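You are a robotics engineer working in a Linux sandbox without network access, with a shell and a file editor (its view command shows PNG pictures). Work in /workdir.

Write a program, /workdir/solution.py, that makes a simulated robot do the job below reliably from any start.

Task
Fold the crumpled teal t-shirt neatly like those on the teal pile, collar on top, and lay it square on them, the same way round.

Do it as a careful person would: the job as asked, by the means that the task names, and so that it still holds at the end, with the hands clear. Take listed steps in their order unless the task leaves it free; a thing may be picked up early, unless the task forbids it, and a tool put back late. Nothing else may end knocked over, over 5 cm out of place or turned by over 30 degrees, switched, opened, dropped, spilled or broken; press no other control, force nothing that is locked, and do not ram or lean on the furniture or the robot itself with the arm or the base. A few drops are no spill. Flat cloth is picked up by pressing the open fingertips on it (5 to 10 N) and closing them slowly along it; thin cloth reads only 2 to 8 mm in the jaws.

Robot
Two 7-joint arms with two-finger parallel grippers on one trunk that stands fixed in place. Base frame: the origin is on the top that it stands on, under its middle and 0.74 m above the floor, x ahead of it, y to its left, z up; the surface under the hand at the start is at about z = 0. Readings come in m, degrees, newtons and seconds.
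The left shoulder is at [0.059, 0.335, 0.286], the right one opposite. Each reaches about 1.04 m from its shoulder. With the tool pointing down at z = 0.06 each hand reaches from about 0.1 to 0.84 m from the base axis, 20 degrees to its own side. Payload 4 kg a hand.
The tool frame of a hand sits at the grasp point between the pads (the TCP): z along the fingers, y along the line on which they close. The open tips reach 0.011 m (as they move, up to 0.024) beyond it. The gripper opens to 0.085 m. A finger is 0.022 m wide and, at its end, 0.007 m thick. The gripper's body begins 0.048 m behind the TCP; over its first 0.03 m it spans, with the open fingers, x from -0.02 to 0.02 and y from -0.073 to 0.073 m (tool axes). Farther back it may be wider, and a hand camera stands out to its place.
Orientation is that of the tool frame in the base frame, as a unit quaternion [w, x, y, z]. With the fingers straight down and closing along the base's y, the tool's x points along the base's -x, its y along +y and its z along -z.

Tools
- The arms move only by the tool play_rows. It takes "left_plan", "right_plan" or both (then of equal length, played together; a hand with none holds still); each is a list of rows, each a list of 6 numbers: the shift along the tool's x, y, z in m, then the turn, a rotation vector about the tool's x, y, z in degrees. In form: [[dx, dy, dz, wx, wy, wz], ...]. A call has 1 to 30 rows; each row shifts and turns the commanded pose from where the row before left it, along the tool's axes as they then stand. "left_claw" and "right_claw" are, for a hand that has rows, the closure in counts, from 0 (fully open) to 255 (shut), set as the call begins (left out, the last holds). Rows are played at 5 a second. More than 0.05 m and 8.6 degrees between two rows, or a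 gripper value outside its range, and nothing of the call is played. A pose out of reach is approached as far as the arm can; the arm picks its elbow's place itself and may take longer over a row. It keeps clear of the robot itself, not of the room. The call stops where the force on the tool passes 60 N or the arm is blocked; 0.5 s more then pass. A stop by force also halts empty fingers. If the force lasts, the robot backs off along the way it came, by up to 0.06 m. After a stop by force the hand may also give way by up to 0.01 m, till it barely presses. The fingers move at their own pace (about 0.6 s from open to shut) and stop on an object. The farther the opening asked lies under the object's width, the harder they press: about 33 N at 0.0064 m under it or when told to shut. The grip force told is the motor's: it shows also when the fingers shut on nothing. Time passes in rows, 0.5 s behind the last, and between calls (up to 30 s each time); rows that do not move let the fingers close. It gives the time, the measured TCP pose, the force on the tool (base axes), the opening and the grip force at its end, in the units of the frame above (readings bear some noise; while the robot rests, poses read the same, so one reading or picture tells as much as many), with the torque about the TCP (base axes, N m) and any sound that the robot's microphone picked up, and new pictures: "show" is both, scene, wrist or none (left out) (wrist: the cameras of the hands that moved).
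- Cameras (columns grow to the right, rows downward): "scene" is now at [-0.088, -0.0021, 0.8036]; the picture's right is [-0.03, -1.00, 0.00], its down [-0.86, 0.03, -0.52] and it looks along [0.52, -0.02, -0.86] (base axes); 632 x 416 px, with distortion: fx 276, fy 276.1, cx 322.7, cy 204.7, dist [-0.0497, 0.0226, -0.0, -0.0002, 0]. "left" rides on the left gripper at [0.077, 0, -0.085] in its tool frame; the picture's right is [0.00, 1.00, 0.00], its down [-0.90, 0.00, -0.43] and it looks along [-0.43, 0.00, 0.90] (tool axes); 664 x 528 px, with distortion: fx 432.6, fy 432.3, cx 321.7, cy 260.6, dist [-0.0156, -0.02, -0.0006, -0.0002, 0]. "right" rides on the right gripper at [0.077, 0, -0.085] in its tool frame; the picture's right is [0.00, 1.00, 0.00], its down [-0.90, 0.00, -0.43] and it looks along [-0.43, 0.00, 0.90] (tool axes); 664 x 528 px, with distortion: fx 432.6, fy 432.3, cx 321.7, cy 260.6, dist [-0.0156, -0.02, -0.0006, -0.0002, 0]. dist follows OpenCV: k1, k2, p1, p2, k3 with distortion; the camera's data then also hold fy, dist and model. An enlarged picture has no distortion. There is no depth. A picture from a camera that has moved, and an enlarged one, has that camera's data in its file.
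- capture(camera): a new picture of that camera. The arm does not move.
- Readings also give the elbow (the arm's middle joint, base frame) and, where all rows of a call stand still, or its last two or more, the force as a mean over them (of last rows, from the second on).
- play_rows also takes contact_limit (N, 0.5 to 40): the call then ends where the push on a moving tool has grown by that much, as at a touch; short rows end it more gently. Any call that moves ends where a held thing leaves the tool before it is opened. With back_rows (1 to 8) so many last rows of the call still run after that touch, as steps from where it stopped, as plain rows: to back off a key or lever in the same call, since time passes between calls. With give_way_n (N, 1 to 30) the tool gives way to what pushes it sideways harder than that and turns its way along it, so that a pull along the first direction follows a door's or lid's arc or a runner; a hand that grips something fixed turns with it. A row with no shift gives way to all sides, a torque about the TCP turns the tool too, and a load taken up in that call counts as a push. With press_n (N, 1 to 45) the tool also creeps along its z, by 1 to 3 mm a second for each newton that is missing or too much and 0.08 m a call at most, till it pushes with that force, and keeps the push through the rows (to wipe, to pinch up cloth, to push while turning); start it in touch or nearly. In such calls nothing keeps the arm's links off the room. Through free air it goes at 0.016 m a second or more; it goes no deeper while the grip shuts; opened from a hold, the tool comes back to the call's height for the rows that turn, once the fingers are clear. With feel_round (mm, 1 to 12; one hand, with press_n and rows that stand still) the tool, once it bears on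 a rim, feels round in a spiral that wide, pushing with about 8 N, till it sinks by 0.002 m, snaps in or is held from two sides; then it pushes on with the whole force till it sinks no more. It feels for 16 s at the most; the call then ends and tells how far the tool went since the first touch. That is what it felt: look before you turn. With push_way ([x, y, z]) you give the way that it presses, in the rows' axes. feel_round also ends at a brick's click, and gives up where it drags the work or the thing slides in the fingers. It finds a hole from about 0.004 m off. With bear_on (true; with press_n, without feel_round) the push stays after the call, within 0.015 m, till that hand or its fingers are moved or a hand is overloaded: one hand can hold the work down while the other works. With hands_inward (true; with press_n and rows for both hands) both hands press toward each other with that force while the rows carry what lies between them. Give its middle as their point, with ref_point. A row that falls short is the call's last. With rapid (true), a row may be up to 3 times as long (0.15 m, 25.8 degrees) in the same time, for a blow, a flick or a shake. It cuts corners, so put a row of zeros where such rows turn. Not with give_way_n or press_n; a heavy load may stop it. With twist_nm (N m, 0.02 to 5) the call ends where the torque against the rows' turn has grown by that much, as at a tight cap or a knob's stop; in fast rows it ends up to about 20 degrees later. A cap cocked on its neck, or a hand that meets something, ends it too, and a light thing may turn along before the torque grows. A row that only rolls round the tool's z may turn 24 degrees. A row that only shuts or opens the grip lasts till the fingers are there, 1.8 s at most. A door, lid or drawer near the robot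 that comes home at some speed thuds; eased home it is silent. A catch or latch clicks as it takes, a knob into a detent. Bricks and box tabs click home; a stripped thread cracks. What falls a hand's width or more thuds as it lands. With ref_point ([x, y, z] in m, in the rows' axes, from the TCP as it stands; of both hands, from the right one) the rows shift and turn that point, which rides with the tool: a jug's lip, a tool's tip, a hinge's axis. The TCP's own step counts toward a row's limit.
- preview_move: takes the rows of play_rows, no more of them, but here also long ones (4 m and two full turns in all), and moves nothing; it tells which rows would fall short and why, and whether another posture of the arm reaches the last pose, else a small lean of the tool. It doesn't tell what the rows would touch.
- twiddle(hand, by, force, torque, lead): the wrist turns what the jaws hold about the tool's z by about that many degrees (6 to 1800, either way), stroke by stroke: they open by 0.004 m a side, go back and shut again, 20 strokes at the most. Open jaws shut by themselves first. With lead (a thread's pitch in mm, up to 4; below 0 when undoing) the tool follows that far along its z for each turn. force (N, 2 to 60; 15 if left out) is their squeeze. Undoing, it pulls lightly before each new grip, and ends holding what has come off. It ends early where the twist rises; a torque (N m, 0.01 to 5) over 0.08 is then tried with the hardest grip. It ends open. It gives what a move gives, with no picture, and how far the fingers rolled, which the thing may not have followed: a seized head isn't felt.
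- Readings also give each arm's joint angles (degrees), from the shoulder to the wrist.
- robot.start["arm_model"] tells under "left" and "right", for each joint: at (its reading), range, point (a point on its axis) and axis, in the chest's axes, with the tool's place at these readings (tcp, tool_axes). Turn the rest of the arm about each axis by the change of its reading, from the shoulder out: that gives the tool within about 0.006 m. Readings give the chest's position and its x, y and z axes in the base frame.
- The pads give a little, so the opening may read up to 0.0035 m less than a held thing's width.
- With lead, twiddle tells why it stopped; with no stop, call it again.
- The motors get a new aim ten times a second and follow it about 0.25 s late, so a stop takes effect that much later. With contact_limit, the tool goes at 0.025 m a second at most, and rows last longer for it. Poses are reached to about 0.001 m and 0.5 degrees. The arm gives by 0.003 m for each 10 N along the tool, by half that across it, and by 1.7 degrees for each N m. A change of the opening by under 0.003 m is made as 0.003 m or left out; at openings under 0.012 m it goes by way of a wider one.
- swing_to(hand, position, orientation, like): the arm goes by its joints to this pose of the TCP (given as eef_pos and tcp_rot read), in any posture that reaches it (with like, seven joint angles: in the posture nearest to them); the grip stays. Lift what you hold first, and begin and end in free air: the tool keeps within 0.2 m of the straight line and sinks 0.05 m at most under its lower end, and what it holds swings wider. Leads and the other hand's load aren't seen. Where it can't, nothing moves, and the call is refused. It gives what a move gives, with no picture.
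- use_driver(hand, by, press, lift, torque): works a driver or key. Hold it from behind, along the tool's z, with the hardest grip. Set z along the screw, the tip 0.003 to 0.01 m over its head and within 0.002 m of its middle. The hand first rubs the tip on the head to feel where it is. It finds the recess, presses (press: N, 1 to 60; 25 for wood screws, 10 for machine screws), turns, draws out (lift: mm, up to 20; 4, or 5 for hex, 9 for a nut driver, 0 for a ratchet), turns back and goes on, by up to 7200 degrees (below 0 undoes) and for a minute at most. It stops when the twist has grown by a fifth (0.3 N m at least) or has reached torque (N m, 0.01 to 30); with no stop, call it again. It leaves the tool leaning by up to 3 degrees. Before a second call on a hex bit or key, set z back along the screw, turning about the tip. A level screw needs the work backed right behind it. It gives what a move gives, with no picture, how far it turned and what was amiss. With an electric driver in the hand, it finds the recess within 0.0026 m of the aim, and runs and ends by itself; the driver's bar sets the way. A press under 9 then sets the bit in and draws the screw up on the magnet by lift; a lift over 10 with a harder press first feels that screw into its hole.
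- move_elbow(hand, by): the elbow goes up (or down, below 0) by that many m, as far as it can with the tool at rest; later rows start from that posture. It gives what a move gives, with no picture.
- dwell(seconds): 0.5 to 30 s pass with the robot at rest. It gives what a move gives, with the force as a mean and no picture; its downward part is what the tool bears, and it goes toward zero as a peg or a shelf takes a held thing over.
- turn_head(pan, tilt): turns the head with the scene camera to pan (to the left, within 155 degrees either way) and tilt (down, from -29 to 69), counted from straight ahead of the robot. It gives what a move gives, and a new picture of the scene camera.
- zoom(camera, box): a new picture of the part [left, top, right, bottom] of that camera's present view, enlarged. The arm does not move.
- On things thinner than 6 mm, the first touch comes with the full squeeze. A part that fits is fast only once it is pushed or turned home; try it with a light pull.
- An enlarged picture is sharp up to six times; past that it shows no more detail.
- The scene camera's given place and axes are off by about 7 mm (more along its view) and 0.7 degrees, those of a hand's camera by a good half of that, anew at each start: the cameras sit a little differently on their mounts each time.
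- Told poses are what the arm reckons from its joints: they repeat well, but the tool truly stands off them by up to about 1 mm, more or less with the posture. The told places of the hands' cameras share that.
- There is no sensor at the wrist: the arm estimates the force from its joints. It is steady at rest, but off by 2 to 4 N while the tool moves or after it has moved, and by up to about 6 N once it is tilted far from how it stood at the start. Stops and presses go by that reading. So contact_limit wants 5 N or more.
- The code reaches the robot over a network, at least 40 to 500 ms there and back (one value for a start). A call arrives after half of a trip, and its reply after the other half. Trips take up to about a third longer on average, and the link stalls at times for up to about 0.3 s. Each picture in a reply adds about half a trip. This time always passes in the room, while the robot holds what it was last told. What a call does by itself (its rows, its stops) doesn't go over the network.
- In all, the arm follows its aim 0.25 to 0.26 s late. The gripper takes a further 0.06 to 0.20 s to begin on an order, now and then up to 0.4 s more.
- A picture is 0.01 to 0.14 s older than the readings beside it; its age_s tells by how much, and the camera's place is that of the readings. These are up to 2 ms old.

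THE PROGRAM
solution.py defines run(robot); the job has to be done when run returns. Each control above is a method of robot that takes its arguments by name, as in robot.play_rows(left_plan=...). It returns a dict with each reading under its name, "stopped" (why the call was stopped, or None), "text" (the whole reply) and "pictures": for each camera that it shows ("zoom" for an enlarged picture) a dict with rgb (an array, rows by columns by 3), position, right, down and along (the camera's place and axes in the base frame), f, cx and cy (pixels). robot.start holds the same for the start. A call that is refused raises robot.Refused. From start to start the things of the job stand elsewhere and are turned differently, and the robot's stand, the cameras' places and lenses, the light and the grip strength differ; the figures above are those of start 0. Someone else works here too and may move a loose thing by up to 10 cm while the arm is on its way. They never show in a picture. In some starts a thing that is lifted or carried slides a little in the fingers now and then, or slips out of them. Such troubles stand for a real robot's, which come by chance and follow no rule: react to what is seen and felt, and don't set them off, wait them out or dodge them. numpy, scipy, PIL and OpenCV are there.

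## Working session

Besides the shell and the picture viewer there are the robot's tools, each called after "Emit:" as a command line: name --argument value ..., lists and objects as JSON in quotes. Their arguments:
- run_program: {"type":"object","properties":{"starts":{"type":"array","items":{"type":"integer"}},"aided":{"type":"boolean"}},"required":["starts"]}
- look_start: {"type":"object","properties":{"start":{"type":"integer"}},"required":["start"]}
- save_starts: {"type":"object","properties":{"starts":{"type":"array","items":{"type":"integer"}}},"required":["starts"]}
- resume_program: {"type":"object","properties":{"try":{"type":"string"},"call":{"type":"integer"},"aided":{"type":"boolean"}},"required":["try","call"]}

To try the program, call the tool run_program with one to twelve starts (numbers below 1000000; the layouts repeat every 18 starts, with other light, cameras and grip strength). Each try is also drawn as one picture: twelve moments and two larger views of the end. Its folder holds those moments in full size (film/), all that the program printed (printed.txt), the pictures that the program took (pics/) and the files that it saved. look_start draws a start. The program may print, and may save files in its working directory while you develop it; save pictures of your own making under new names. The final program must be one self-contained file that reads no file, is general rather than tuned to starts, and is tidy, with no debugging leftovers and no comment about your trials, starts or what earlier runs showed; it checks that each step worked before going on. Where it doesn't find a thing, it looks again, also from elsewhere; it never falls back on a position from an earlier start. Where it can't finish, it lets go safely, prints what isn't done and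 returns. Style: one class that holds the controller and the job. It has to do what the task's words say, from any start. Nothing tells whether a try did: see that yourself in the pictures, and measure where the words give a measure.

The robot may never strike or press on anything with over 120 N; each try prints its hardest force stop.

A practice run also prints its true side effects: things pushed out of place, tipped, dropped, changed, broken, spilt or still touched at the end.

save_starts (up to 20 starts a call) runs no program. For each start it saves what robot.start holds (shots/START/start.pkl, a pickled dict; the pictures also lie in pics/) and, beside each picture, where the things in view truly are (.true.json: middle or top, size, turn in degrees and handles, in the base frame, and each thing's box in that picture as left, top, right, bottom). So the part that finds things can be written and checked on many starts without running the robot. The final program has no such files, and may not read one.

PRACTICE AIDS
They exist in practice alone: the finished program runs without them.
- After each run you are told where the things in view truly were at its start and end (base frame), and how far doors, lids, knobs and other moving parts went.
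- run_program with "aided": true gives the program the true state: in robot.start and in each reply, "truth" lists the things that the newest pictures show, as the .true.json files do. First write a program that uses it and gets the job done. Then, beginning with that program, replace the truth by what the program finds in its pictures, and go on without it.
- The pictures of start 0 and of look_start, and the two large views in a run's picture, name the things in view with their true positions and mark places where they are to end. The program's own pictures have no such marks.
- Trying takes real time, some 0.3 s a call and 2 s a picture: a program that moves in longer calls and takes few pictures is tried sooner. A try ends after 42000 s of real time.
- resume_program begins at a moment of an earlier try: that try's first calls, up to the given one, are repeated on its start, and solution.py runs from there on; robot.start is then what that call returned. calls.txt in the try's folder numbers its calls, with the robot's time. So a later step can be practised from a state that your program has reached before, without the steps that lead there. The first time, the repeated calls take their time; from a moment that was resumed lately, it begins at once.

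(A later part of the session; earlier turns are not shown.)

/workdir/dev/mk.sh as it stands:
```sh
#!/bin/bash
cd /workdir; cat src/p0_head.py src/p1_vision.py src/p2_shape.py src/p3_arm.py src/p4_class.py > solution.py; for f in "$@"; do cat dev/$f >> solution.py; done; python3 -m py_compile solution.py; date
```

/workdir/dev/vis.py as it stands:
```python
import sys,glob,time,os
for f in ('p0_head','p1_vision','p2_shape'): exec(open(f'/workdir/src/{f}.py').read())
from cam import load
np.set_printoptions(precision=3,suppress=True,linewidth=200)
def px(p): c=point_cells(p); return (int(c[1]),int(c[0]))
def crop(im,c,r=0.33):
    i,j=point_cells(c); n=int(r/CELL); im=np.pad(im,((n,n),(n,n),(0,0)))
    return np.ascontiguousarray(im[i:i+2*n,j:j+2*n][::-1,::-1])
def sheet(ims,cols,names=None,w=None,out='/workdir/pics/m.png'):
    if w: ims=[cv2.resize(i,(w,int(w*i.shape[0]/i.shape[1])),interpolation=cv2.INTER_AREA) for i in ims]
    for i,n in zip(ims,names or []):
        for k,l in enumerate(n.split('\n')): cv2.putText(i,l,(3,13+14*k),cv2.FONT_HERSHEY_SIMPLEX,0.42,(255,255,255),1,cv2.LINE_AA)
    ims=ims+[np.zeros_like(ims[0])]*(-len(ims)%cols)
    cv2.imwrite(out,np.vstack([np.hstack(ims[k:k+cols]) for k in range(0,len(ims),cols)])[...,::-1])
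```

```bash
cd /workdir; sed -n 381,761p src/p4_class.py
```

```text
        moves += [self.side_tracks(points, side, self.pile.width / 2) for side, points in sides.items()]
        moves += [tracks[:, :1] for tracks in moves[1:]]
        footprint = mirrored([-0.015, 0.16], [-0.015, 0.05], [0.12, 0.16], [0.23, 0.2], [0.3, 0.24], [0.38, 0.14],
                             [0.41, 0.05])
        flat = self.ranked_places(footprint, moves)[:16]
        for place in flat:
            place.cost += self.folding_cost(place.origin, place.angle, SHIRT_LENGTH - 0.014, sides, LEAST_MARGINS[:1])
        self.places = {'line': line, 'spread': spread, 'flat': flat}

    def folding_cost(self, origin, angle, length, sides, leasts=LEAST_MARGINS):
        """How hard it is to fold and pile a flat shirt that lies here, with these grips on its sides."""
        line = length - self.pile.length
        folds = [self.side_tracks(points, side, self.pile.width / 2) for side, points in sides.items()]
        tasks = [(fold_choices(tracks, origin, angle), FOLDING) for tracks in [*folds, self.hem_tracks([0, 0], line)]]
        tasks.append((self.pile_tracks(spot([line, 0], origin, angle), angle, self.pile.length), PILING))
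        cost = 0.0
        for choices, give in tasks:
            plan = self.approach(choices, give, leasts)
            if not plan:
                return UNREACHABLE
            cost += plan.cost
        return min(cost, UNREACHABLE - 1)

    def ranked_places(self, footprint, moves, angles=range(-180, 180, 15)):
        """The best origin at each angle for a footprint that must lie free and moves that must be easy, best first."""
        grid = np.stack(np.meshgrid(np.arange(0, 0.66, 0.0125), np.arange(-0.66, 0.66, 0.0125)), -1).reshape(-1, 2)
        places, footprint = [], np.vstack([footprint, (footprint + footprint.mean(0)) / 2, footprint.mean(0)])
        for angle in angles:
            crowding = (np.maximum(1 - sample(self.room, spot(footprint, grid[:, None], angle)) / 0.03, 0) ** 2).sum(1)
            keep = np.argsort(crowding)[:800]
            cost = crowding[keep] + (distance(spot(footprint.mean(0), grid[keep], angle), [0.33, 0]) / 0.3) ** 2
            for tracks in moves:
                poses = placed(tracks, 0, angle)[:, None] + np.c_[grid[keep], np.zeros((len(keep), 4))][:, None]
                cost = cost + np.min([sum(awkwardness(hand, track, self.space).mean(-1) for hand, track in way.items())
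                                      for way in either_way(poses)], 0)
            places.append(SimpleNamespace(origin=grid[keep[cost.argmin()]], angle=angle, cost=cost.min()))
        return sorted(places, key=lambda place: place.cost)

    # ------------------------------------------------------------ spreading the shirt

    def spread(self, shirt):
        """Takes the shirt by the best hold that it offers: its hem, a cuff, or else any tip."""
        hems = [end for end in square_ends(shirt.edge, (0.27, 0.35), 0.09, 0.025) if end.flaw < 1.7]
        cuffs = [end for end in square_ends(shirt.edge, (0.08, 0.12), 0.035, 0.01) if end.flaw < 1.6]
        promising = self.lays < 6 and self.setbacks < 2
        self.lays += 1
        if promising and hems and shirt.area > 0.08:
            self.spread_by_hem(shirt, hems[0])
        elif promising and cuffs and shirt.area > 0.06:
            self.spread_by_cuff(shirt, cuffs[0])
        else:
            self.lays = 0
            self.draw_out(shirt)

    def draw_out(self, shirt):
        """Takes the cloth by a tip, draws it out in a line and spreads it between that tip and the far one."""
        tips = sorted(corners(shirt.edge, least=25), key=lambda tip: -distance(tip.point, shirt.centre))[:3]
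        choices, places = [], []
        for (rank, tip), (hand, other) in itertools.product(enumerate(tips), (HANDS, HANDS[::-1])):
            start = np.r_[tip.point + 0.018 * tip.inward, 0, bearing(tip.inward), 0, 0]
            lays = [placed(lay_track(LINE_DEPTH, 0, 0)[:-2], place.origin, place.angle) for place in self.places['line']]
            costs = [place.cost + awkwardness(hand, lay, self.space).mean()
                     + awkwardness(other, lay[1] * [1, 1, 0, 1, 1, 1], self.space)
                     + 8 * max(0, SIDE[hand] * heading(place.angle)[1] + 0.5)
                     for place, lay in zip(self.places['line'], lays)]
            for k in np.argsort(costs)[:2]:
                lays[k][:, 3], lays[k][-1, 2] = start[3], 0.025
                rise = [start + share * (lays[k][0] - start) + [0, 0, 0.06, 0, 0, 0] for share in (0.2, 0.6)]
                choices.append(({hand: np.vstack([start, rise, lays[k]])}, costs[k] + 5 * ((rank - self.draws) % len(tips))))
                places.append(self.places['line'][k])
        self.draws += 1
        plan = self.pinch(choices, [GRABBING] + [DANGLING] * 8, 0.045, shirt)
        (hand, track), = plan.tracks.items()
        self.carry({hand: track[1:]})
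        self.expected = spot([0.22, 0], places[plan.choice].origin, places[plan.choice].angle)
        self.take_far_tip(hand, HANDS[hand == 'left'])
        self.hang(SPREAD_DEPTH, stretch=True)
        self.lay('spread', SPREAD_DEPTH)

    def take_far_tip(self, hand, other):
        """Gives the other hand a thin tip at the far end of the cloth that trails from the one."""
        refused = []
        for last in (False, False, True):
            line = self.find_shirt()
            farthest = distance(line.edge, self.pose[hand][:2]).max()
            tips, choices = [], []
            for tip in corners(line.edge, 0.02, 35):
                short = farthest - distance(tip.point, self.pose[hand][:2])
                if short < 0.08:
                    tried = sum(distance(tip.point, point) < 0.04 for point in refused)
                    grip = np.r_[tip.point + 0.013 * tip.inward, 0, bearing(tip.inward) + 90, 0, 0]
                    choices.append(({other: grip[None]}, short / 0.02 - tip.turn / 8 + 20 * tried))
                    tips.append(tip.point)
            if not tips:
                raise RuntimeError('the cloth shows no far tip')
            plan = self.pinch(choices, [GRABBING], 0.034, line)
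            if last or self.reply[f'{other}_opening'] < 0.0055:
                return
            refused.append(tips[plan.choice])
            self.set_jaws([other], 0.034)
            self.holding.discard(other)
            self.move({other: [self.pose[other] + [0, 0, 0.1, 0, 0, 0]]})
            self.park()

    def spread_by_cuff(self, shirt, cuff):
        """Spreads the shirt between an open cuff and the end that lies farthest from it, which lays the hem bare."""
        far = shirt.edge[distance(shirt.edge, cuff.middle).argmax()]
        near = shirt.edge[distance(shirt.edge, far) < 0.035]
        inward = unit(near.mean(0) - far + 0.01 * unit(shirt.centre - far))
        grips = [(cuff.middle + 0.014 * cuff.inward, bearing(cuff.inward)), (far + 0.018 * inward, bearing(inward))]
        self.pinch(self.lift_choices(grips), [GRABBING] + [CARRYING] * 3, 0.038, shirt)
        self.hang(SPREAD_DEPTH, stretch=True)
        self.lay('spread', SPREAD_DEPTH)

    def spread_by_shoulders(self, frame):
        """Holds a flat shirt up by its shoulders, so that a pleat falls out of its hem, and lays it down again."""
        self.lays += 1
        grips = []
        for side in (1, -1):
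            tip = frame.edge[(frame.edge @ [0.85, side]).argmax()]
            inward = unit([-0.85, -side])
            grips.append((spot(tip + 0.013 * inward, frame.origin, frame.angle), frame.angle + bearing(inward)))
        self.pinch(self.lift_choices(grips), [GRABBING] + [CARRYING] * 3, 0.034, frame.shape)
        self.hang(SHOULDER_DEPTH, stretch=False)
        self.lay('spread', SHOULDER_DEPTH, slack=0.0)

    def spread_by_hem(self, shirt, hem):
        """Holds the shirt up by the corners of its hem and lays it out flat on its front."""
        opening, inset, lean = self.V['hem']
        grips = [(point + inset * hem.inward + 0.014 * sign * hem.across, bearing(hem.inward))
                 for point, sign in zip(hem.points, (1, -1))]
        choices = []
        for lift, cost in self.lift_choices(grips):
            side = np.sign((lift['left'][0, :2] - lift['right'][0, :2]) @ left_of(hem.inward))
            hanging = {hand: track[-1] * [1, 1, 0, 1, 1, 1] + [0, 0, HEM_DEPTH + 0.05, 0, 0, 0] for hand, track in lift.items()}
            for way in self.lay_ways(hanging, 'flat', HEM_DEPTH, lean, 0, -side if shirt.printed > 0.0002 else side)[:5]:
                choices.append(({hand: np.vstack([lift[hand], way.tracks[hand]]) for hand in HANDS}, cost + way.cost))
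        self.pinch(choices, [PINCHING] + [CARRYING] * 3 + LAYING, opening, shirt)
        self.hang(HEM_DEPTH, stretch=False)
        self.place = self.lay('flat', HEM_DEPTH, lean, slack=-0.005)
        self.collar_angle, self.tucks = self.place.angle, 0

    def lift_choices(self, grips):
        """Choices of tracks from two (point, closing angle) grips to where the hands hold the cloth side by side."""
        choices = []
        for way in either_way([np.r_[point, 0, closing + 90, 0, 0] for point, closing in grips]):
            line = way['left'][:2] - way['right'][:2]
            tracks = swing_tracks(way, side_by_side(self.hub, np.linalg.norm(line)), [0, 0.18, 0.3, 0.35])
            choices.append((tracks, (wrapped(bearing(line) - 90) / 90) ** 2))
        return choices

    def span(self):
        return distance(self.pose['left'][:2], self.pose['right'][:2])

    def hang(self, depth, stretch):
        """Holds the cloth up between the hands, over the middle of the free table."""
        high = depth + 0.05
        heights = [0.1, 0.2, (0.2 + high) / 2 + 0.03, high, high]
        choices = [(swing_tracks(self.pose, side_by_side(self.hub + [ahead, 0], min(self.span(), 0.4)), heights), 40 * ahead)
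                   for ahead in (0, 0.04, 0.08)]
        found = plans(choices, [CARRYING] * 5, self.pose, self.space, least=-0.012)
        self.carry(self.first_clear(found, 'the hands cannot lift the cloth from there').tracks)
        if stretch:
            apart = {hand: [self.pose[hand] + [0, SIDE[hand] * (0.5 - self.span()) / 2, 0, 0, 0, 0]] for hand in HANDS}
            self.move(apart, 0.01, contact_limit=5)
            self.check_hold()

    def front_faces_robot(self):
        """Whether the scene camera sees the print on the cloth that hangs between the hands."""
        middle = (self.pose['left'][:3] + self.pose['right'][:3]) / 2
        chest = [middle + [0, y, z] for y, z in itertools.product((-0.14, 0.14), (0.04 - middle[2], -0.03))]
        return shows_print(self.zoom(chest)['rgb'])

    def lay_ways(self, hanging, kind, depth, lean, slack, front_down):
        """Ways to lay cloth from these poses at a place of this kind, the likeliest first.

        front_down is the side of a place (1 left, -1 right) that the left hand is on when the front comes to lie below.
        """
        span, ways = distance(hanging['left'][:2], hanging['right'][:2]) - slack, []
        for place, side in itertools.product(self.places[kind], (1, -1)):
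            lays = {hand: placed(lay_track(depth, side * SIDE[hand] * span / 2, lean), place.origin, place.angle)
                    for hand in HANDS}
            heights = np.linspace(hanging['left'][2], depth + 0.04, 4)
            swing = swing_tracks(hanging, {hand: lays[hand][0] for hand in HANDS}, heights)
            for hand in HANDS:
                lays[hand][:, 3] = swing[hand][-1, 3]
            ways.append(SimpleNamespace(tracks={hand: np.vstack([swing[hand][1:-1], lays[hand]]) for hand in HANDS},
                                        cost=place.cost + (60 if kind == 'flat' else 12) * (side != front_down),
                                        place=place, turn=wrapped(place.angle - 90 + 90 * side)))
        return sorted(ways, key=lambda way: way.cost + (way.turn / 65) ** 4)

    def lay(self, kind, depth, lean=0, slack=0.012):
        """Lays the hanging cloth, front down if it can be done, at a place of this kind, and returns the place."""
        ways = self.lay_ways(self.pose, kind, depth, lean, slack, 1 if self.front_faces_robot() else -1)[:16]
        found = plans([(way.tracks, way.cost) for way in ways], LAYING, self.pose, self.space)
        plan = self.first_clear(found, 'there is no place to lay the cloth')
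        place = ways[plan.choice].place
        self.expected = spot([depth / 2, 0], place.origin, place.angle)
        self.set_down(plan.tracks, 0.035)
        return place

    # ------------------------------------------------------------ folding

    def is_smooth(self, frame):
        """Whether a spread shirt shows its full length and width, its collar and both its shoulders."""
        neck, misfit = neck_in(frame)
        drop = frame.length - profile(frame, (1, 0), neck + np.array([-1, 1]) * self.pile.width / 2).min()
        if self.lays > 3:
            return frame.length > 0.39 and frame.width > 0.285 and misfit < 0.007 and drop < 0.05 and abs(neck) < 0.035
        return frame.length > 0.41 and frame.width > 0.295 and misfit < 0.0055 and drop < 0.04 and abs(neck) < 0.025

    def fold_on(self, frame):
        """Takes the next step in folding the shirt; False if it lies as no step of the folding should leave it."""
        pile, long = self.pile, frame.length > 0.375
        reach = {side: np.median(flank(frame, side)[1]) for side in (1, -1)}
        if frame.shape.printed > 0.0002:
            return False
        if long and frame.width > 0.28:
            if not self.is_smooth(frame):
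                return False
            sides = {side: side_grips(frame, side) for side in (1, -1)}
            if self.folding_cost(frame.origin, frame.angle, frame.length, sides) == UNREACHABLE:
                self.place.cost += 20
                self.collar_angle = None
                return False
            self.fold_side(frame, 1, neck_in(frame)[0] + pile.width / 2)
            return True
        if long and frame.width > pile.width + 0.035:
            self.fold_side(frame, -1, pile.width - reach[1])
            return True
        if not abs(reach[1] + reach[-1] - pile.width) < SIZE_TOLERANCE:
            return False
        side = max((1, -1), key=lambda side: flank(frame, side)[1].max() - reach[side])
        if flank(frame, side)[1].max() - reach[side] > STICKING_OUT and self.tucks < 3:
            self.tuck_in(frame, side, reach[side])
        elif long:
            self.fold_hem(frame)
        elif abs(frame.length - pile.length) < SIZE_TOLERANCE:
            self.put_on_pile(frame)
        else:
            return False
        return True

    def fold(self, frame, tracks, opening, layers):
        plan = self.pinch(fold_choices(tracks, frame.origin, frame.angle), FOLDING, opening, frame.shape, layers)
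        self.set_down({hand: track[1:] for hand, track in plan.tracks.items()}, 0.03, 0.03)

    def side_tracks(self, points, side, line):
        """Tracks, in the shirt's frame, that fold these (along, out) points of a side in over the line that far out."""
        opening, inset, lean, rise = self.V['side']
        return np.array([fold_track((along, side * (out - inset)), (along, side * (2 * line - out + inset + opening / 2 + 0.01)),
                                    90, lean, rise, 0.012) for along, out in points])

    def fold_side(self, frame, side, line):
        """Folds a side in by its hem and its sleeve."""
        self.fold(frame, self.side_tracks(side_grips(frame, side), side, line), self.V['side'][0], 2)

    def tuck_in(self, frame, side, line):
        """Turns in the tip that sticks out farthest beyond a folded side."""
        self.tucks += 1
        along, out = flank(frame, side)
        at, tip = along[out > out.max() - 0.003].mean(), out.max()
        start, end = max(tip - 0.008, line + 0.012), 2 * line - tip - 0.025
        self.fold(frame, [fold_track((at, side * start), (at, side * end), 0, 20, 1.0, 0.02)], 0.04, 2)

    def hem_tracks(self, ends, line):
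        """Tracks, in the shirt's frame, that fold the hem, which ends here on the left and right, up over a line."""
        opening, inset, lean = self.V['up']
        return np.array([fold_track((end + inset, across), (2 * line - end - inset - opening / 2 - 0.008, across), 0, lean, 0.75, 0.016)
                         for end, across in zip(ends, np.array([1, -1]) * (self.pile.width / 2 - 0.027))])

    def fold_hem(self, frame):
        """Folds the hem up to the shoulders."""
        offsets = np.array([[1], [-1]]) * (self.pile.width / 2 - 0.027) + [-0.006, 0, 0.006]
        ends = -np.median(profile(frame, (-1, 0), offsets), 1)
        self.fold(frame, self.hem_tracks(ends, frame.length - self.pile.length - 0.003), self.V['up'][0], 4)

    # ------------------------------------------------------------ piling

    def pile_tracks(self, origin, angle, length):
        """Choices of tracks that hang the folded shirt from its fold and draw it over the pile, collar up."""
        _, inset, lean = self.V['carry']
        pile, depth = self.pile, length - inset
        high, end = depth + pile.top + 0.05, (pile.length - length) / 2 + inset
        lift = [[along, 0, z, 90, 0, 0] for along, z in ((inset, 0), (0.04, 0.06), (0.12, 0.17), (0.16, high))]
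        way = [(pile.length + 0.045, high, 0), (pile.length + 0.045, depth + 0.025, 0.2),
               (pile.length - 0.02, depth + 0.02, 0.3), (pile.length / 2 - 0.025, depth / 2 + pile.top + 0.02, 0.7),
               (end + 0.02, pile.top + 0.043, 1), (end, pile.top + 0.016, 1)]
        lift = placed(lift, origin, angle)
        put = placed(withdrawn([[along, 0, z, 0, share * lean, 0] for along, z, share in way]), pile.origin, pile.angle)
        choices = []
        for hand, turns in itertools.product(HANDS, (-360, 0)):
            put[:, 3] = lift[0, 3] + (pile.angle + 180 - angle) % 360 + turns
            choices.append(({hand: np.vstack([lift, orbit(hand, lift[-1], put[0], 3), put])}, 0))
        return choices

    def put_on_pile(self, packet):
        if not self.measure_pile(self.pile.centre):
            self.park()
            self.find_pile([self.capture('scene')])
        self.park()
        choices = self.pile_tracks(packet.origin, packet.angle, packet.length)
        (hand, track), = self.pinch(choices, PILING, self.V['carry'][0], packet.shape, 8).tracks.items()
        self.collar_angle = None
        self.carry({hand: track[1:4]}, 0.035)
        self.carry({hand: track[4:8]})
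        self.on_pile = True
        self.set_down({hand: track[8:]}, 0.05, 0.025)

    def check_pile(self):
        """Whether the shirt lies square on the pile, print up; one that lies there askew is taken off again."""
        pile = self.pile
        picture = self.look_down(pile.centre)
        self.park()
        shapes = [shape for shape in self.shapes_in(picture, pile.top + 0.012) if distance(shape.centre, pile.centre) < 0.2]
        beside = self.shapes_in(self.zoom_round(self.hub, 0.7), 0.004, 0.015, beside_pile=True)
        if beside or not shapes:
            self.on_pile = False
            return False
        top = min(shapes, key=lambda shape: distance(shape.centre, pile.centre))
        beyond = (abs(spot(top.edge - pile.centre, 0, -pile.angle)) - [pile.length / 2, pile.width / 2]).max()
        if beyond < 0.023 and top.printed > 0.0003 and distance(top.marks.mean(0), pile.mark) < 0.028:
            return True
        self.take_off_pile(top)
        return False

    def take_off_pile(self, top):
        choices = [({hand: np.array([[*top.centre, z, self.pile.angle + turn, 0, 0] for z in (self.pile.top, 0.2, 0.4)])}, 0)
                   for hand, turn in itertools.product(HANDS, (0, 90))]
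        plan = self.pinch(choices, [GRABBING] + [DANGLING] * 2, 0.05, None, 8, self.pile.top + 0.004)
        self.carry({hand: track[1:] for hand, track in plan.tracks.items()})
        self.on_pile = False
        self.let_go()

    # ------------------------------------------------------------ the job

    def advance(self):
        """Looks how things lie and takes the step that is due; True once the job is done."""
        if self.places is None:
            self.survey()
        if self.on_pile:
            return self.check_pile()
        if self.pile_has_moved():
            self.find_pile([self.capture('scene')])
        shirt = self.find_shirt()
        if self.collar_angle is not None and self.setbacks < 3:
            frame = squared_up(shirt, self.collar_angle)
            self.collar_angle = frame.angle
            if self.fold_on(frame):
                return False
            if frame.length > 0.36 and frame.width > 0.27 and self.lays < 6 and self.collar_angle is not None:
                self.collar_angle = None
                self.spread_by_shoulders(frame)
                return False
        self.collar_angle = None
        self.spread(shirt)
        return False

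    def work(self):
        troubles = (RuntimeError, ValueError, IndexError, self.robot.Refused)
        for _ in range(STEP_LIMIT):
            try:
                if self.advance():
                    print('The shirt lies folded on the pile.')
                    return
                self.setbacks = 0
            except troubles as trouble:
                print(f'Starting this step again: {trouble}')
                self.setbacks += 1
                with contextlib.suppress(*troubles):
                    self.let_go()
            if self.reply['t'] > TIME_LIMIT and not self.on_pile:
                break
        if self.on_pile:
            print('Not done: the shirt is on the pile, but was not seen to lie square on it.')
        else:
            print('Not done: the shirt is not folded and not on the pile.')


def run(robot):
    ShirtFolder(robot).work()
```

```bash
cd /workdir; cat dev/devwrap.py; cat dev/e8.py; cat dev/looks.py; cat dev/pk.py; cat dev/mall.sh
```

```text
import time, os, re, builtins, pickle, traceback
np.set_printoptions(precision=3, suppress=True, linewidth=200)
_log=open('log.txt','a',buffering=1)
def log(*a): builtins.print(*a,file=_log)
def start_no(): return int(re.findall(r'start(\d+)',os.getcwd())[-1])
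class Spy:
    max_calls=260; max_wall=6300; max_t=330
    def __init__(s,robot): s.r=robot; s.start=robot.start; s.Refused=robot.Refused; s.n=0; s.t0=time.time(); s.truth=None; s.piles=None; s.t=0
    def __getattr__(s,name):
        def call(**k):
            if s.n>s.max_calls or time.time()-s.t0>s.max_wall or s.t>s.max_t: log('GUARD'); builtins.print('GUARD',s.n,s.t); raise SystemExit
            r=getattr(s.r,name)(**k); s.n+=1; s.t=r.get('t',s.t)
            if name=='play_rows':
                hs=[h for h in HANDS if h+'_plan' in k]
                log(f"{s.n} t={r['t']} w={time.time()-s.t0:.0f} n={len(k[hs[0]+'_plan'])} {str(r['stopped'] or '')[:60]}",*[f"{h[0]}: {read_pose(r,h,0)[:3]} {read_pose(r,h,0)[3:].round()} F{np.array(r[h+'_wrist_force']).round()} o={r[h+'_opening']} e{np.round(r[h+'_elbow'],2)} j{np.round(r[h+'_joint angles']).astype(int)}" for h in hs])
                for ln in r['text'].split('\n'):
                    if 'reach' in ln or 'sound' in ln or 'heard' in ln: log('     !',ln[:200])
            else: log(s.n,name,k)
            T=r.get('truth') or []
            for t in T:
                if 'own_corners' in t: s.truth=t
            s.piles=[t for t in T if 'folded' in t['name'] and 'own_corners' not in t] or s.piles
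            return r
        return call
def traced(cls):
    for name in 'survey draw_out take_far_tip spread_by_cuff spread_by_shoulders spread_by_hem front_faces_robot fold_on fold_side tuck_in fold_hem put_on_pile check_pile take_off_pile let_go has_moved pile_has_moved measure_pile find_shirt is_clear'.split():
        def wrap(f,name=name):
            def g(self,*a,**k):
                if name not in('has_moved','pile_has_moved','find_shirt','front_faces_robot','measure_pile','fold_on','is_clear'): log('==',name,*[round(float(v),3) for v in a if isinstance(v,(int,float))]); self.story=getattr(self,'story',[])+[name.split('_')[-1]]
                if name=='fold_on':
                    F=a[0]; at=np.array([.03,.1,.2,.3,.37]) if F.length>.3 else np.array([.02,.06,.1,.14,.18]); n=neck_in(F)
                    log(f'   FRAME o={F.origin} a={F.angle:.1f} L={F.length:.3f} W={F.width:.3f} neck={n[0]:.3f} res={n[1]*1000:.1f} left={(1000*profile(F,(0,1),at)).round()} right={(1000*profile(F,(0,-1),at)).round()} out={[round(1000*(flank(F,q)[1].max()-np.median(flank(F,q)[1]))) for q in(1,-1)]} drop={(1000*(F.length-profile(F,(1,0),n[0]+np.array([.08,-.08])))).round()}')
                r=f(self,*a,**k)
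                if name=='find_shirt':
                    t=self.robot.truth or {}
                    log(f'   LOOK {self.robot.n} at={r.centre.round(3).tolist()} area={r.area:.3f} print={r.printed:.4f}',{k:np.array(t[k])[...,:2].tolist() if k!='lies_open' and k!='top_z' else t[k] for k in('own_corners','neck','lies_open','top_z') if k in t})
                elif name=='measure_pile' and r: log('   pile',{k:np.round(v,3).tolist() for k,v in vars(self.pile).items() if k!='corners'},[(p['centre'],p.get('yaw')) for p in self.robot.piles or []])
                elif name=='survey': pickle.dump(self.mounts,open('mounts.pkl','wb')); log('   hub',self.hub,*[f'\n   {k}: '+' '.join(f'{p.origin.round(2)}{p.angle}:{p.cost:.1f}' for p in sorted(v,key=lambda p:p.cost)[:16 if k=='flat' else 5]) for k,v in self.places.items()])
                elif name=='check_pile': log('   END',r,self.robot.truth)
                elif name=='is_clear':
                    if not r and not QUIET: log('   not clear',a[1],why())
                elif name=='front_faces_robot' or (name.endswith('moved') and r) or (name=='fold_on' and not r): log('  ',name,r)
                return r
            return g
        setattr(cls,name,wrap(getattr(cls,name)))
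traced(ShirtFolder)
def print(*a): log('SAY',*a); builtins.print(*a)
_followed=followed; _eased=eased; LAST={}
def followed(hand,poses,*a):
    b,m=_followed(hand,poses,*a); LAST[hand]=(b,m,poses); return b,m
def why():
    out=[]
    for h in HANDS:
        b,m,P=LAST[h]
        for k,n in enumerate('trunk table space joint miss'.split()):
            if m[:,k].min()<0: i=m[:,k].argmin(); out.append(f'{h[0]}.{n}={m[i,k]:.3f}@{i}/{len(P)}{P[i].round(2)}')
    g=gap(LAST['left'][0],LAST['right'][0])-0.004; i=g.argmin()
    if g[i]<0: out.append(f'gap={g[i]:.3f}@{i}/{len(g)}{LAST["left"][2][i].round(2)}{LAST["right"][2][i].round(2)}')
    return ' '.join(out)
def eased(w,g,space):
    r=_eased(w,g,space); LAST['eased']=r,space; return r
_plans=plans
def plans(*a,**k):
    f=_plans(*a,**k)
    if not f and not QUIET:
        (P,c,m),space=LAST['eased']; j=m.min(1).argmax(); i=m[j].argmin(); N='trunk table space far near bend twist back sway'.split()
        log('   no plan',m[j].round(3),*[f'{h[0]}{P[h][j,i].round(2)} {N[posture(h,P[h][j,i],space)[1].argmin()]}={posture(h,P[h][j,i],space)[1].min():.3f}' for h in HANDS])
    return f
QUIET=False; _fc=ShirtFolder.folding_cost
def fc(self,*a):
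    global QUIET
    QUIET=True; r=_fc(self,*a); QUIET=False
    if len(a)<5: log('   folding cost',r)
    return r
ShirtFolder.folding_cost=fc
def run(robot):
    R=Spy(robot); s=ShirtFolder(R); k=start_no()//18
    s.V=dict(hem=[(0.032,0.014,25),(0.028,0.009,25)][k%2],side=[(0.036,0.013,30,0.7),(0.030,0.008,30,0.7),(0.032,0.010,45,0.6)][k%3],up=[(0.04,0.014,20),(0.036,0.012,35)][k//2%2],carry=(0.045,0.008,20))
    log(s.V)
    try: s.work()
    finally: builtins.print(' '.join(getattr(s,'story',[])),R.t)
"""looks.py run start[,start..] [size] [from] : top views of every LOOK, a row per start"""
import sys,re,glob,pickle,cv2,numpy as np
from vis import *
from cam import load
run=sys.argv[1]; size=int(sys.argv[3]) if len(sys.argv)>3 else 170; first=sys.argv[4] if len(sys.argv)>4 else None; half=float(sys.argv[5]) if len(sys.argv)>5 else .33
rows=[]
for st in sys.argv[2].split(','):
    d=f'/workdir/runs/{run}_start{st}'; M=pickle.load(open(d+'/mounts.pkl','rb')); row=[]; step='start'; on=first in(None,'-')
    L=open(d+'/log.txt').read().split('\n')[:600]
    Z=sorted(glob.glob(d+'/pics/*_zoom.png'),key=lambda f:int(f.split('/')[-1].split('_')[0])); nz=0
    for i,ln in enumerate(L):
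        nz+=bool(re.match(r'\d+ zoom',ln))
        if ln.startswith('== '): step=ln[3:].replace('spread_by_','').replace('take_','')
        if ln.startswith('TROUBLE'): step+='!'
        m=re.match(r'\s+LOOK (\d+)',ln)
        if m:
            if first and (first in step or (first=='hem' and 'let_go' in step)): on=True
            if not on: continue
            f=Z[nz-1]; p=remounted(load(f),M['scene']); im=top_view(p,0.004)
            P=cloth_patches(im); c=re.search(r"own_corners': (\[\[.*?\]\])",ln)
            c=np.mean(eval(c[1]),0) if c else np.array([.33,0])
            P=min(P,key=lambda q:distance(cell_points(np.argwhere(q).mean(0)),c)); c=np.argwhere(P); c=(c.min(0)+c.max(0))//2; h=int(half/CELL)
            im=np.pad(im,((h,h),(h,h),(0,0)))[c[0]:c[0]+2*h,c[1]:c[1]+2*h][::-1,::-1]
            im=cv2.resize(im,(size,size),interpolation=cv2.INTER_AREA if size<2*h else cv2.INTER_CUBIC); cv2.putText(im,f'{st}:{m[1]} {step}',(2,11),0,.38,(255,255,255),1); row.append(im)
    rows.append(row)
n=min(max(map(len,rows)),1700//size); out=[]
for r in rows:
    for k in range(0,len(r),n): q=r[k:k+n]; out.append(np.hstack(q+[np.zeros((size,size,3),np.uint8)]*(n-len(q))))
cv2.imwrite('/workdir/pics/m.png',np.vstack(out)[...,::-1])
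"""pk.py run size half cols start:look ... : top views of the given LOOKs"""
import sys,re,glob,pickle
from vis import *
def look(run,st,n,z=0.004):
    d=glob.glob(f'/workdir/runs/{run}_start{st}')[0]; M=pickle.load(open(d+'/mounts.pkl','rb'))
    Z=sorted(glob.glob(d+'/pics/*_zoom.png'),key=lambda f:int(f.split('/')[-1].split('_')[0])); nz=0
    for ln in open(d+'/log.txt'):
        nz+=bool(re.match(r'\d+ zoom',ln))
        if re.match(rf'\s+LOOK {n} ',ln): break
    im=top_view(remounted(load(Z[nz-1]),M['scene']),z); c=re.search(r"own_corners': (\[\[.*?\]\])",ln); c=np.mean(eval(c[1]),0) if c else np.array([.33,0])
    return im,min(cloth_patches(im),key=lambda q:distance(cell_points(np.argwhere(q).mean(0)),c)),ln
if __name__=='__main__':
    run,size,half,cols=sys.argv[1],int(sys.argv[2]),float(sys.argv[3]),int(sys.argv[4]); ims=[]
    for a in sys.argv[5:]:
        im,P,ln=look(run,*a.split(':')); c=np.argwhere(P); ims.append(cv2.resize(crop(im,cell_points((c.min(0)+c.max(0))/2),half),(size,size),interpolation=cv2.INTER_CUBIC))
    sheet(ims,cols,sys.argv[5:])
#!/bin/bash
k=$1; shift; L=${@:-0 1 2 3 4 5 6 7 8 9 10 11 12 13 14 15 16 17}
echo $L | tr ' ' '\n' | OMP_NUM_THREADS=1 OPENBLAS_NUM_THREADS=1 xargs -P2 -I{} sh -c "timeout 400 python3 mock2.py $k {} > /tmp/o{}.txt 2>&1"
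for l in $L; do grep -v 'The shirt lies' /tmp/o$l.txt | sed -e "s/('line'.*('flat'/ flat/" -e "s/('half'.*('put'/ put/" | cut -c1-260; echo "   notclear $(grep -c 'not clear' /tmp/m_start$((l+18*k))/log.txt)"; done
```

```bash
cd /workdir/dev; sed -i 's/max_t=330/max_t=360/; s/max_calls=260/max_calls=300/' devwrap.py
python3 - <<'E'
import re
for f in ('looks.py','pk.py'):
    s=open(f).read()
    s=s.replace('''c=re.search(r"own_corners': (\\[\\[.*?\\]\\])",ln)''','''c=re.search(r"at=(\\[.*?\\])",ln)''').replace("np.mean(eval(c[1]),0)","np.array(eval(c[1]))")
    open(f,'w').write(s)
E
grep -n 'at=' looks.py pk.py; ./mk.sh devwrap.py e8.py; cp -r ../src src_008
```

```text
looks.py:20:            P=cloth_patches(im); c=re.search(r"at=(\[.*?\])",ln)
pk.py:10:    im=top_view(remounted(load(Z[nz-1]),M['scene']),z); c=re.search(r"at=(\[.*?\])",ln); c=np.array(eval(c[1])) if c else np.array([.33,0])
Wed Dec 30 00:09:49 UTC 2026
```

Emit:
run_program --starts '[20,40,60,85,105,125,127,147,167,187,208,228]' --aided true

```text
start 20: the program ran to its end; ended at 362 s after 154 calls; force stops 0; side effects: child tee is still touched; picture: runs/008_start20/film.png
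truly, at the start (base frame, m): teal t-shirt middle [0.241, 0.077, 0.026], its own corners (two of the hem, then the upper outer ends) [[0.222, 0.078, 0.001], [0.272, 0.034, 0.001], [0.304, 0.006, 0.005], [0.156, 0.126, 0.001]], the middle of its top edge [0.277, -0.032, 0.001], 24% lying open; folded teal t-shirt middle [0.232, 0.543, 0.031], turned 91.0 degrees; folded teal t-shirt middle [0.234, 0.54, 0.01], turned 89.0 degrees
truly, at the end (base frame, m): teal t-shirt middle [0.282, 0.077, 0.288], its own corners (two of the hem, then the upper outer ends) [[0.297, 0.061, 0.197], [0.317, 0.187, 0.175], [0.257, 0.157, 0.128], [0.308, -0.14, 0.37]], the middle of its top edge [0.273, 0.014, 0.204], 21% lying open
GUARD 154 362.1
survey out tip cuff hem side side hem pile pile pile go out tip 362.1

start 40: the program ran to its end; ended at 308 s after 124 calls; force stops 0; side effects: child tee is still touched; picture: runs/008_start40/film.png
truly, at the start (base frame, m): teal t-shirt middle [0.225, -0.24, 0.026], its own corners (two of the hem, then the upper outer ends) [[0.241, -0.25, 0.001], [0.219, -0.187, 0.001], [0.204, -0.148, 0.005], [0.276, -0.325, 0.001]], the middle of its top edge [0.246, -0.127, 0.001], 24% lying open; folded teal t-shirt middle [0.168, -0.643, 0.031], turned -89.0 degrees; folded teal t-shirt middle [0.166, -0.64, 0.01], turned -91.0 degrees
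truly, at the end (base frame, m): teal t-shirt middle [0.394, 0.069, 0.015], its own corners (two of the hem, then the upper outer ends) [[0.342, -0.18, 0.009], [0.29, -0.005, 0.01], [0.445, 0.247, 0.022], [0.279, -0.036, 0.018]], the middle of its top edge [0.375, 0.197, 0.002], 39% lying open
GUARD 124 308.0
survey out tip out tip out tip out tip out tip 308.0

start 60: the program ran to its end; ended at 361 s after 154 calls; force stops 0; side effects: child tee is still touched; picture: runs/008_start60/film.png
truly, at the start (base frame, m): teal t-shirt middle [0.295, 0.105, 0.026], its own corners (two of the hem, then the upper outer ends) [[0.276, 0.109, 0.001], [0.318, 0.057, 0.001], [0.345, 0.024, 0.005], [0.219, 0.168, 0.001]], the middle of its top edge [0.311, -0.009, 0.001], 24% lying open; folded teal t-shirt middle [0.282, 0.543, 0.031], turned 91.0 degrees; folded teal t-shirt middle [0.284, 0.54, 0.01], turned 89.0 degrees
truly, at the end (base frame, m): teal t-shirt middle [0.331, 0.086, 0.207], its own corners (two of the hem, then the upper outer ends) [[0.377, 0.08, 0.138], [0.294, 0.162, 0.114], [0.267, 0.091, 0.066], [0.368, 0.093, 0.209]], the middle of its top edge [0.349, 0.126, 0.105], 13% lying open
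Starting this step again: a hand has no cloth
GUARD 154 360.8
survey out tip cuff hem hem hem side side hem go hem pile 360.8

start 85: the program ran to its end; ended at 330 s after 138 calls; force stops 0; side effects: child tee is still touched; picture: runs/008_start85/film.png
truly, at the start (base frame, m): teal t-shirt middle [0.182, 0.077, 0.026], its own corners (two of the hem, then the upper outer ends) [[0.176, 0.095, 0.001], [0.153, 0.032, 0.001], [0.139, -0.008, 0.005], [0.196, 0.174, 0.001]], the middle of its top edge [0.094, 0.003, 0.001], 24% lying open; folded teal t-shirt middle [0.548, 0.361, 0.031], turned 46.0 degrees; folded teal t-shirt middle [0.547, 0.358, 0.01], turned 44.0 degrees
truly, at the end (base frame, m): teal t-shirt middle [0.339, 0.035, 0.012], its own corners (two of the hem, then the upper outer ends) [[0.582, 0.135, 0.035], [0.425, -0.057, 0.002], [0.179, 0.042, 0.001], [0.3, -0.043, 0.022]], the middle of its top edge [0.216, -0.069, 0.021], 41% lying open; folded teal t-shirt middle [0.546, 0.364, 0.01], turned 42.0 degrees; folded teal t-shirt middle [0.547, 0.367, 0.031], turned 44.0 degrees
GUARD 138 329.5
survey out tip out tip out tip out tip out tip 329.5

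start 105: the program ran to its end; ended at 288 s after 128 calls; force stops 0; side effects: child tee is still touched; picture: runs/008_start105/film.png
truly, at the start (base frame, m): teal t-shirt middle [0.306, -0.278, 0.026], its own corners (two of the hem, then the upper outer ends) [[0.287, -0.277, 0.001], [0.338, -0.321, 0.001], [0.37, -0.348, 0.005], [0.22, -0.23, 0.001]], the middle of its top edge [0.344, -0.387, 0.001], 24% lying open; folded teal t-shirt middle [0.332, 0.143, 0.031], turned 91.0 degrees; folded teal t-shirt middle [0.334, 0.14, 0.01], turned 89.0 degrees
truly, at the end (base frame, m): teal t-shirt middle [0.324, -0.279, 0.013], its own corners (two of the hem, then the upper outer ends) [[0.296, -0.043, 0.009], [0.368, -0.208, 0.002], [0.409, -0.445, 0.029], [0.266, -0.159, 0.001]], the middle of its top edge [0.369, -0.354, 0.007], 36% lying open; folded teal t-shirt middle [0.334, 0.14, 0.01], turned 89.0 degrees; folded teal t-shirt middle [0.332, 0.143, 0.031], turned 91.0 degrees
Starting this step again: the hands cannot reach the cloth there
Starting this step again: the hands cannot reach the cloth there
Starting this step again: the hands cannot reach the cloth there
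Starting this step again: the hands cannot reach the cloth there
GUARD 128 287.6
survey out tip hem go hem go out tip out tip hem go hem go out tip out tip 287.6

start 125: the program ran to its end; ended at 361 s after 137 calls; force stops 0; side effects: none; picture: runs/008_start125/film.png
truly, at the start (base frame, m): teal t-shirt middle [0.154, -0.154, 0.026], its own corners (two of the hem, then the upper outer ends) [[0.17, -0.163, 0.001], [0.145, -0.101, 0.001], [0.128, -0.063, 0.005], [0.209, -0.236, 0.001]], the middle of its top edge [0.17, -0.04, 0.001], 24% lying open; clothes peg middle [0.585, -0.8, 0.005], turned -58.0 degrees; folded teal t-shirt middle [0.168, -0.543, 0.031], turned -89.0 degrees; folded teal t-shirt middle [0.166, -0.54, 0.01], turned -91.0 degrees; clothes peg middle [0.545, -0.91, 0.005], turned -110.0 degrees; clothes peg middle [0.605, -0.88, 0.005], turned -76.0 degrees
truly, at the end (base frame, m): teal t-shirt middle [0.361, 0.067, 0.012], its own corners (two of the hem, then the upper outer ends) [[0.455, 0.123, 0.005], [0.385, 0.171, 0.007], [0.329, 0.114, 0.014], [0.404, 0.07, 0.012]], the middle of its top edge [0.411, 0.164, 0.002], 28% lying open
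GUARD 137 360.9
survey out tip out tip out tip hem side side hem 360.9

start 127: the program ran to its end; ended at 359 s after 145 calls; force stops 0; side effects: child tee is still touched; picture: runs/008_start127/film.png
truly, at the start (base frame, m): teal t-shirt middle [0.345, -0.022, 0.026], its own corners (two of the hem, then the upper outer ends) [[0.328, -0.013, 0.001], [0.358, -0.073, 0.001], [0.377, -0.111, 0.005], [0.284, 0.056, 0.001]], the middle of its top edge [0.338, -0.136, 0.001], 24% lying open; folded teal t-shirt middle [0.332, 0.343, 0.031], turned 91.0 degrees; folded teal t-shirt middle [0.334, 0.34, 0.01], turned 89.0 degrees
truly, at the end (base frame, m): teal t-shirt middle [0.289, 0.126, 0.011], its own corners (two of the hem, then the upper outer ends) [[0.058, 0.108, 0.005], [0.289, 0.004, 0.002], [0.533, 0.223, 0.007], [0.104, 0.097, 0.009]], the middle of its top edge [0.349, 0.084, 0.007], 41% lying open; folded teal t-shirt middle [0.334, 0.34, 0.01], turned 89.0 degrees; folded teal t-shirt middle [0.332, 0.343, 0.031], turned 91.0 degrees
Starting this step again: a hand has no cloth
GUARD 145 359.1
survey out tip hem side side hem out tip go out tip out 359.1

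start 147: the program ran to its end; ended at 364 s after 141 calls; force stops 0; side effects: none; picture: runs/008_start147/film.png
truly, at the start (base frame, m): teal t-shirt middle [0.266, -0.137, 0.026], its own corners (two of the hem, then the upper outer ends) [[0.247, -0.139, 0.001], [0.302, -0.177, 0.001], [0.337, -0.2, 0.005], [0.175, -0.099, 0.001]], the middle of its top edge [0.315, -0.242, 0.001], 24% lying open
truly, at the end (base frame, m): teal t-shirt middle [0.323, -0.084, 0.008], its own corners (two of the hem, then the upper outer ends) [[0.352, 0.14, 0.016], [0.416, 0.122, 0.018], [0.365, -0.184, 0.021], [0.308, -0.164, 0.024]], the middle of its top edge [0.273, -0.274, 0.002], 53% lying open; folded teal t-shirt middle [0.285, 0.305, 0.031], turned 91.0 degrees; folded teal t-shirt middle [0.285, 0.295, 0.01], turned 88.0 degrees
GUARD 141 364.2
survey out tip hem shoulders hem shoulders hem side side hem 364.2

start 167: the program ran to its end; ended at 362 s after 144 calls; force stops 0; side effects: child tee is still touched; picture: runs/008_start167/film.png
truly, at the start (base frame, m): teal t-shirt middle [0.341, -0.166, 0.026], its own corners (two of the hem, then the upper outer ends) [[0.326, -0.154, 0.001], [0.342, -0.219, 0.001], [0.353, -0.26, 0.005], [0.298, -0.077, 0.001]], the middle of its top edge [0.309, -0.276, 0.001], 24% lying open
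truly, at the end (base frame, m): teal t-shirt middle [0.473, 0.134, 0.017], its own corners (two of the hem, then the upper outer ends) [[0.409, 0.024, 0.013], [0.327, -0.013, 0.005], [0.456, 0.001, 0.029], [0.545, 0.221, 0.008]], the middle of its top edge [0.499, 0.234, 0.016], 34% lying open; folded teal t-shirt middle [0.334, 0.24, 0.01], turned 89.0 degrees; folded teal t-shirt middle [0.332, 0.243, 0.031], turned 91.0 degrees
GUARD 144 361.6
survey out tip cuff hem side side hem pile pile pile go out tip 361.6

start 187: the program ran to its end; ended at 362 s after 152 calls; force stops 0; side effects: child tee is still touched; picture: runs/008_start187/film.png
truly, at the start (base frame, m): teal t-shirt middle [0.246, 0.003, 0.026], its own corners (two of the hem, then the upper outer ends) [[0.228, 0.009, 0.001], [0.264, -0.047, 0.001], [0.287, -0.083, 0.005], [0.177, 0.074, 0.001]], the middle of its top edge [0.251, -0.112, 0.001], 24% lying open; folded teal t-shirt middle [0.282, 0.393, 0.031], turned 91.0 degrees; folded teal t-shirt middle [0.284, 0.39, 0.01], turned 89.0 degrees
truly, at the end (base frame, m): teal t-shirt middle [0.42, 0.168, 0.015], its own corners (two of the hem, then the upper outer ends) [[0.311, 0.031, 0.006], [0.409, 0.015, 0.001], [0.311, 0.162, 0.001], [0.419, 0.27, 0.025]], the middle of its top edge [0.417, 0.317, 0.022], 34% lying open; folded teal t-shirt middle [0.284, 0.39, 0.01], turned 89.0 degrees; folded teal t-shirt middle [0.282, 0.393, 0.031], turned 91.0 degrees
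GUARD 152 361.6
survey out tip cuff hem side side hem pile pile pile go out tip 361.6

start 208: the program ran to its end; ended at 365 s after 159 calls; force stops 0; side effects: child tee is still touched; picture: runs/008_start208/film.png
truly, at the start (base frame, m): teal t-shirt middle [0.236, 0.018, 0.026], its own corners (two of the hem, then the upper outer ends) [[0.218, 0.025, 0.001], [0.253, -0.033, 0.001], [0.275, -0.068, 0.005], [0.168, 0.09, 0.001]], the middle of its top edge [0.238, -0.097, 0.001], 24% lying open; folded teal t-shirt middle [0.282, 0.393, 0.031], turned 91.0 degrees; folded teal t-shirt middle [0.284, 0.39, 0.01], turned 89.0 degrees
truly, at the end (base frame, m): teal t-shirt middle [0.294, -0.12, 0.006], its own corners (two of the hem, then the upper outer ends) [[0.501, -0.286, 0.007], [0.237, -0.362, 0.021], [0.109, -0.086, 0.001], [0.432, 0.004, 0.001]], the middle of its top edge [0.238, 0.071, 0.002], 87% lying open
Starting this step again: the hands cannot reach the cloth there
Starting this step again: the hands cannot reach the cloth there
Starting this step again: the hands cannot reach the cloth there
GUARD 159 365.3
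survey out tip cuff hem side side hem go hem go hem go out tip hem shoulders hem 365.3

start 228: the program ran to its end; ended at 325 s after 141 calls; force stops 0; side effects: child tee is still touched; picture: runs/008_start228/film.png
truly, at the start (base frame, m): teal t-shirt middle [0.22, 0.022, 0.026], its own corners (two of the hem, then the upper outer ends) [[0.204, 0.032, 0.001], [0.226, -0.031, 0.001], [0.241, -0.07, 0.005], [0.169, 0.107, 0.001]], the middle of its top edge [0.199, -0.091, 0.001], 23% lying open; folded teal t-shirt middle [0.282, 0.443, 0.031], turned 91.0 degrees; folded teal t-shirt middle [0.284, 0.44, 0.01], turned 89.0 degrees
truly, at the end (base frame, m): teal t-shirt middle [0.304, 0.057, 0.281], its own corners (two of the hem, then the upper outer ends) [[0.32, 0.04, 0.313], [0.359, 0.103, 0.153], [0.335, -0.086, 0.342], [0.301, 0.032, 0.216]], the middle of its top edge [0.272, 0.057, 0.159], 15% lying open
Starting this step again: the hands cannot reach the cloth there
GUARD 141 324.7
survey out tip hem side side hem go hem pile pile pile go out tip 324.7
```

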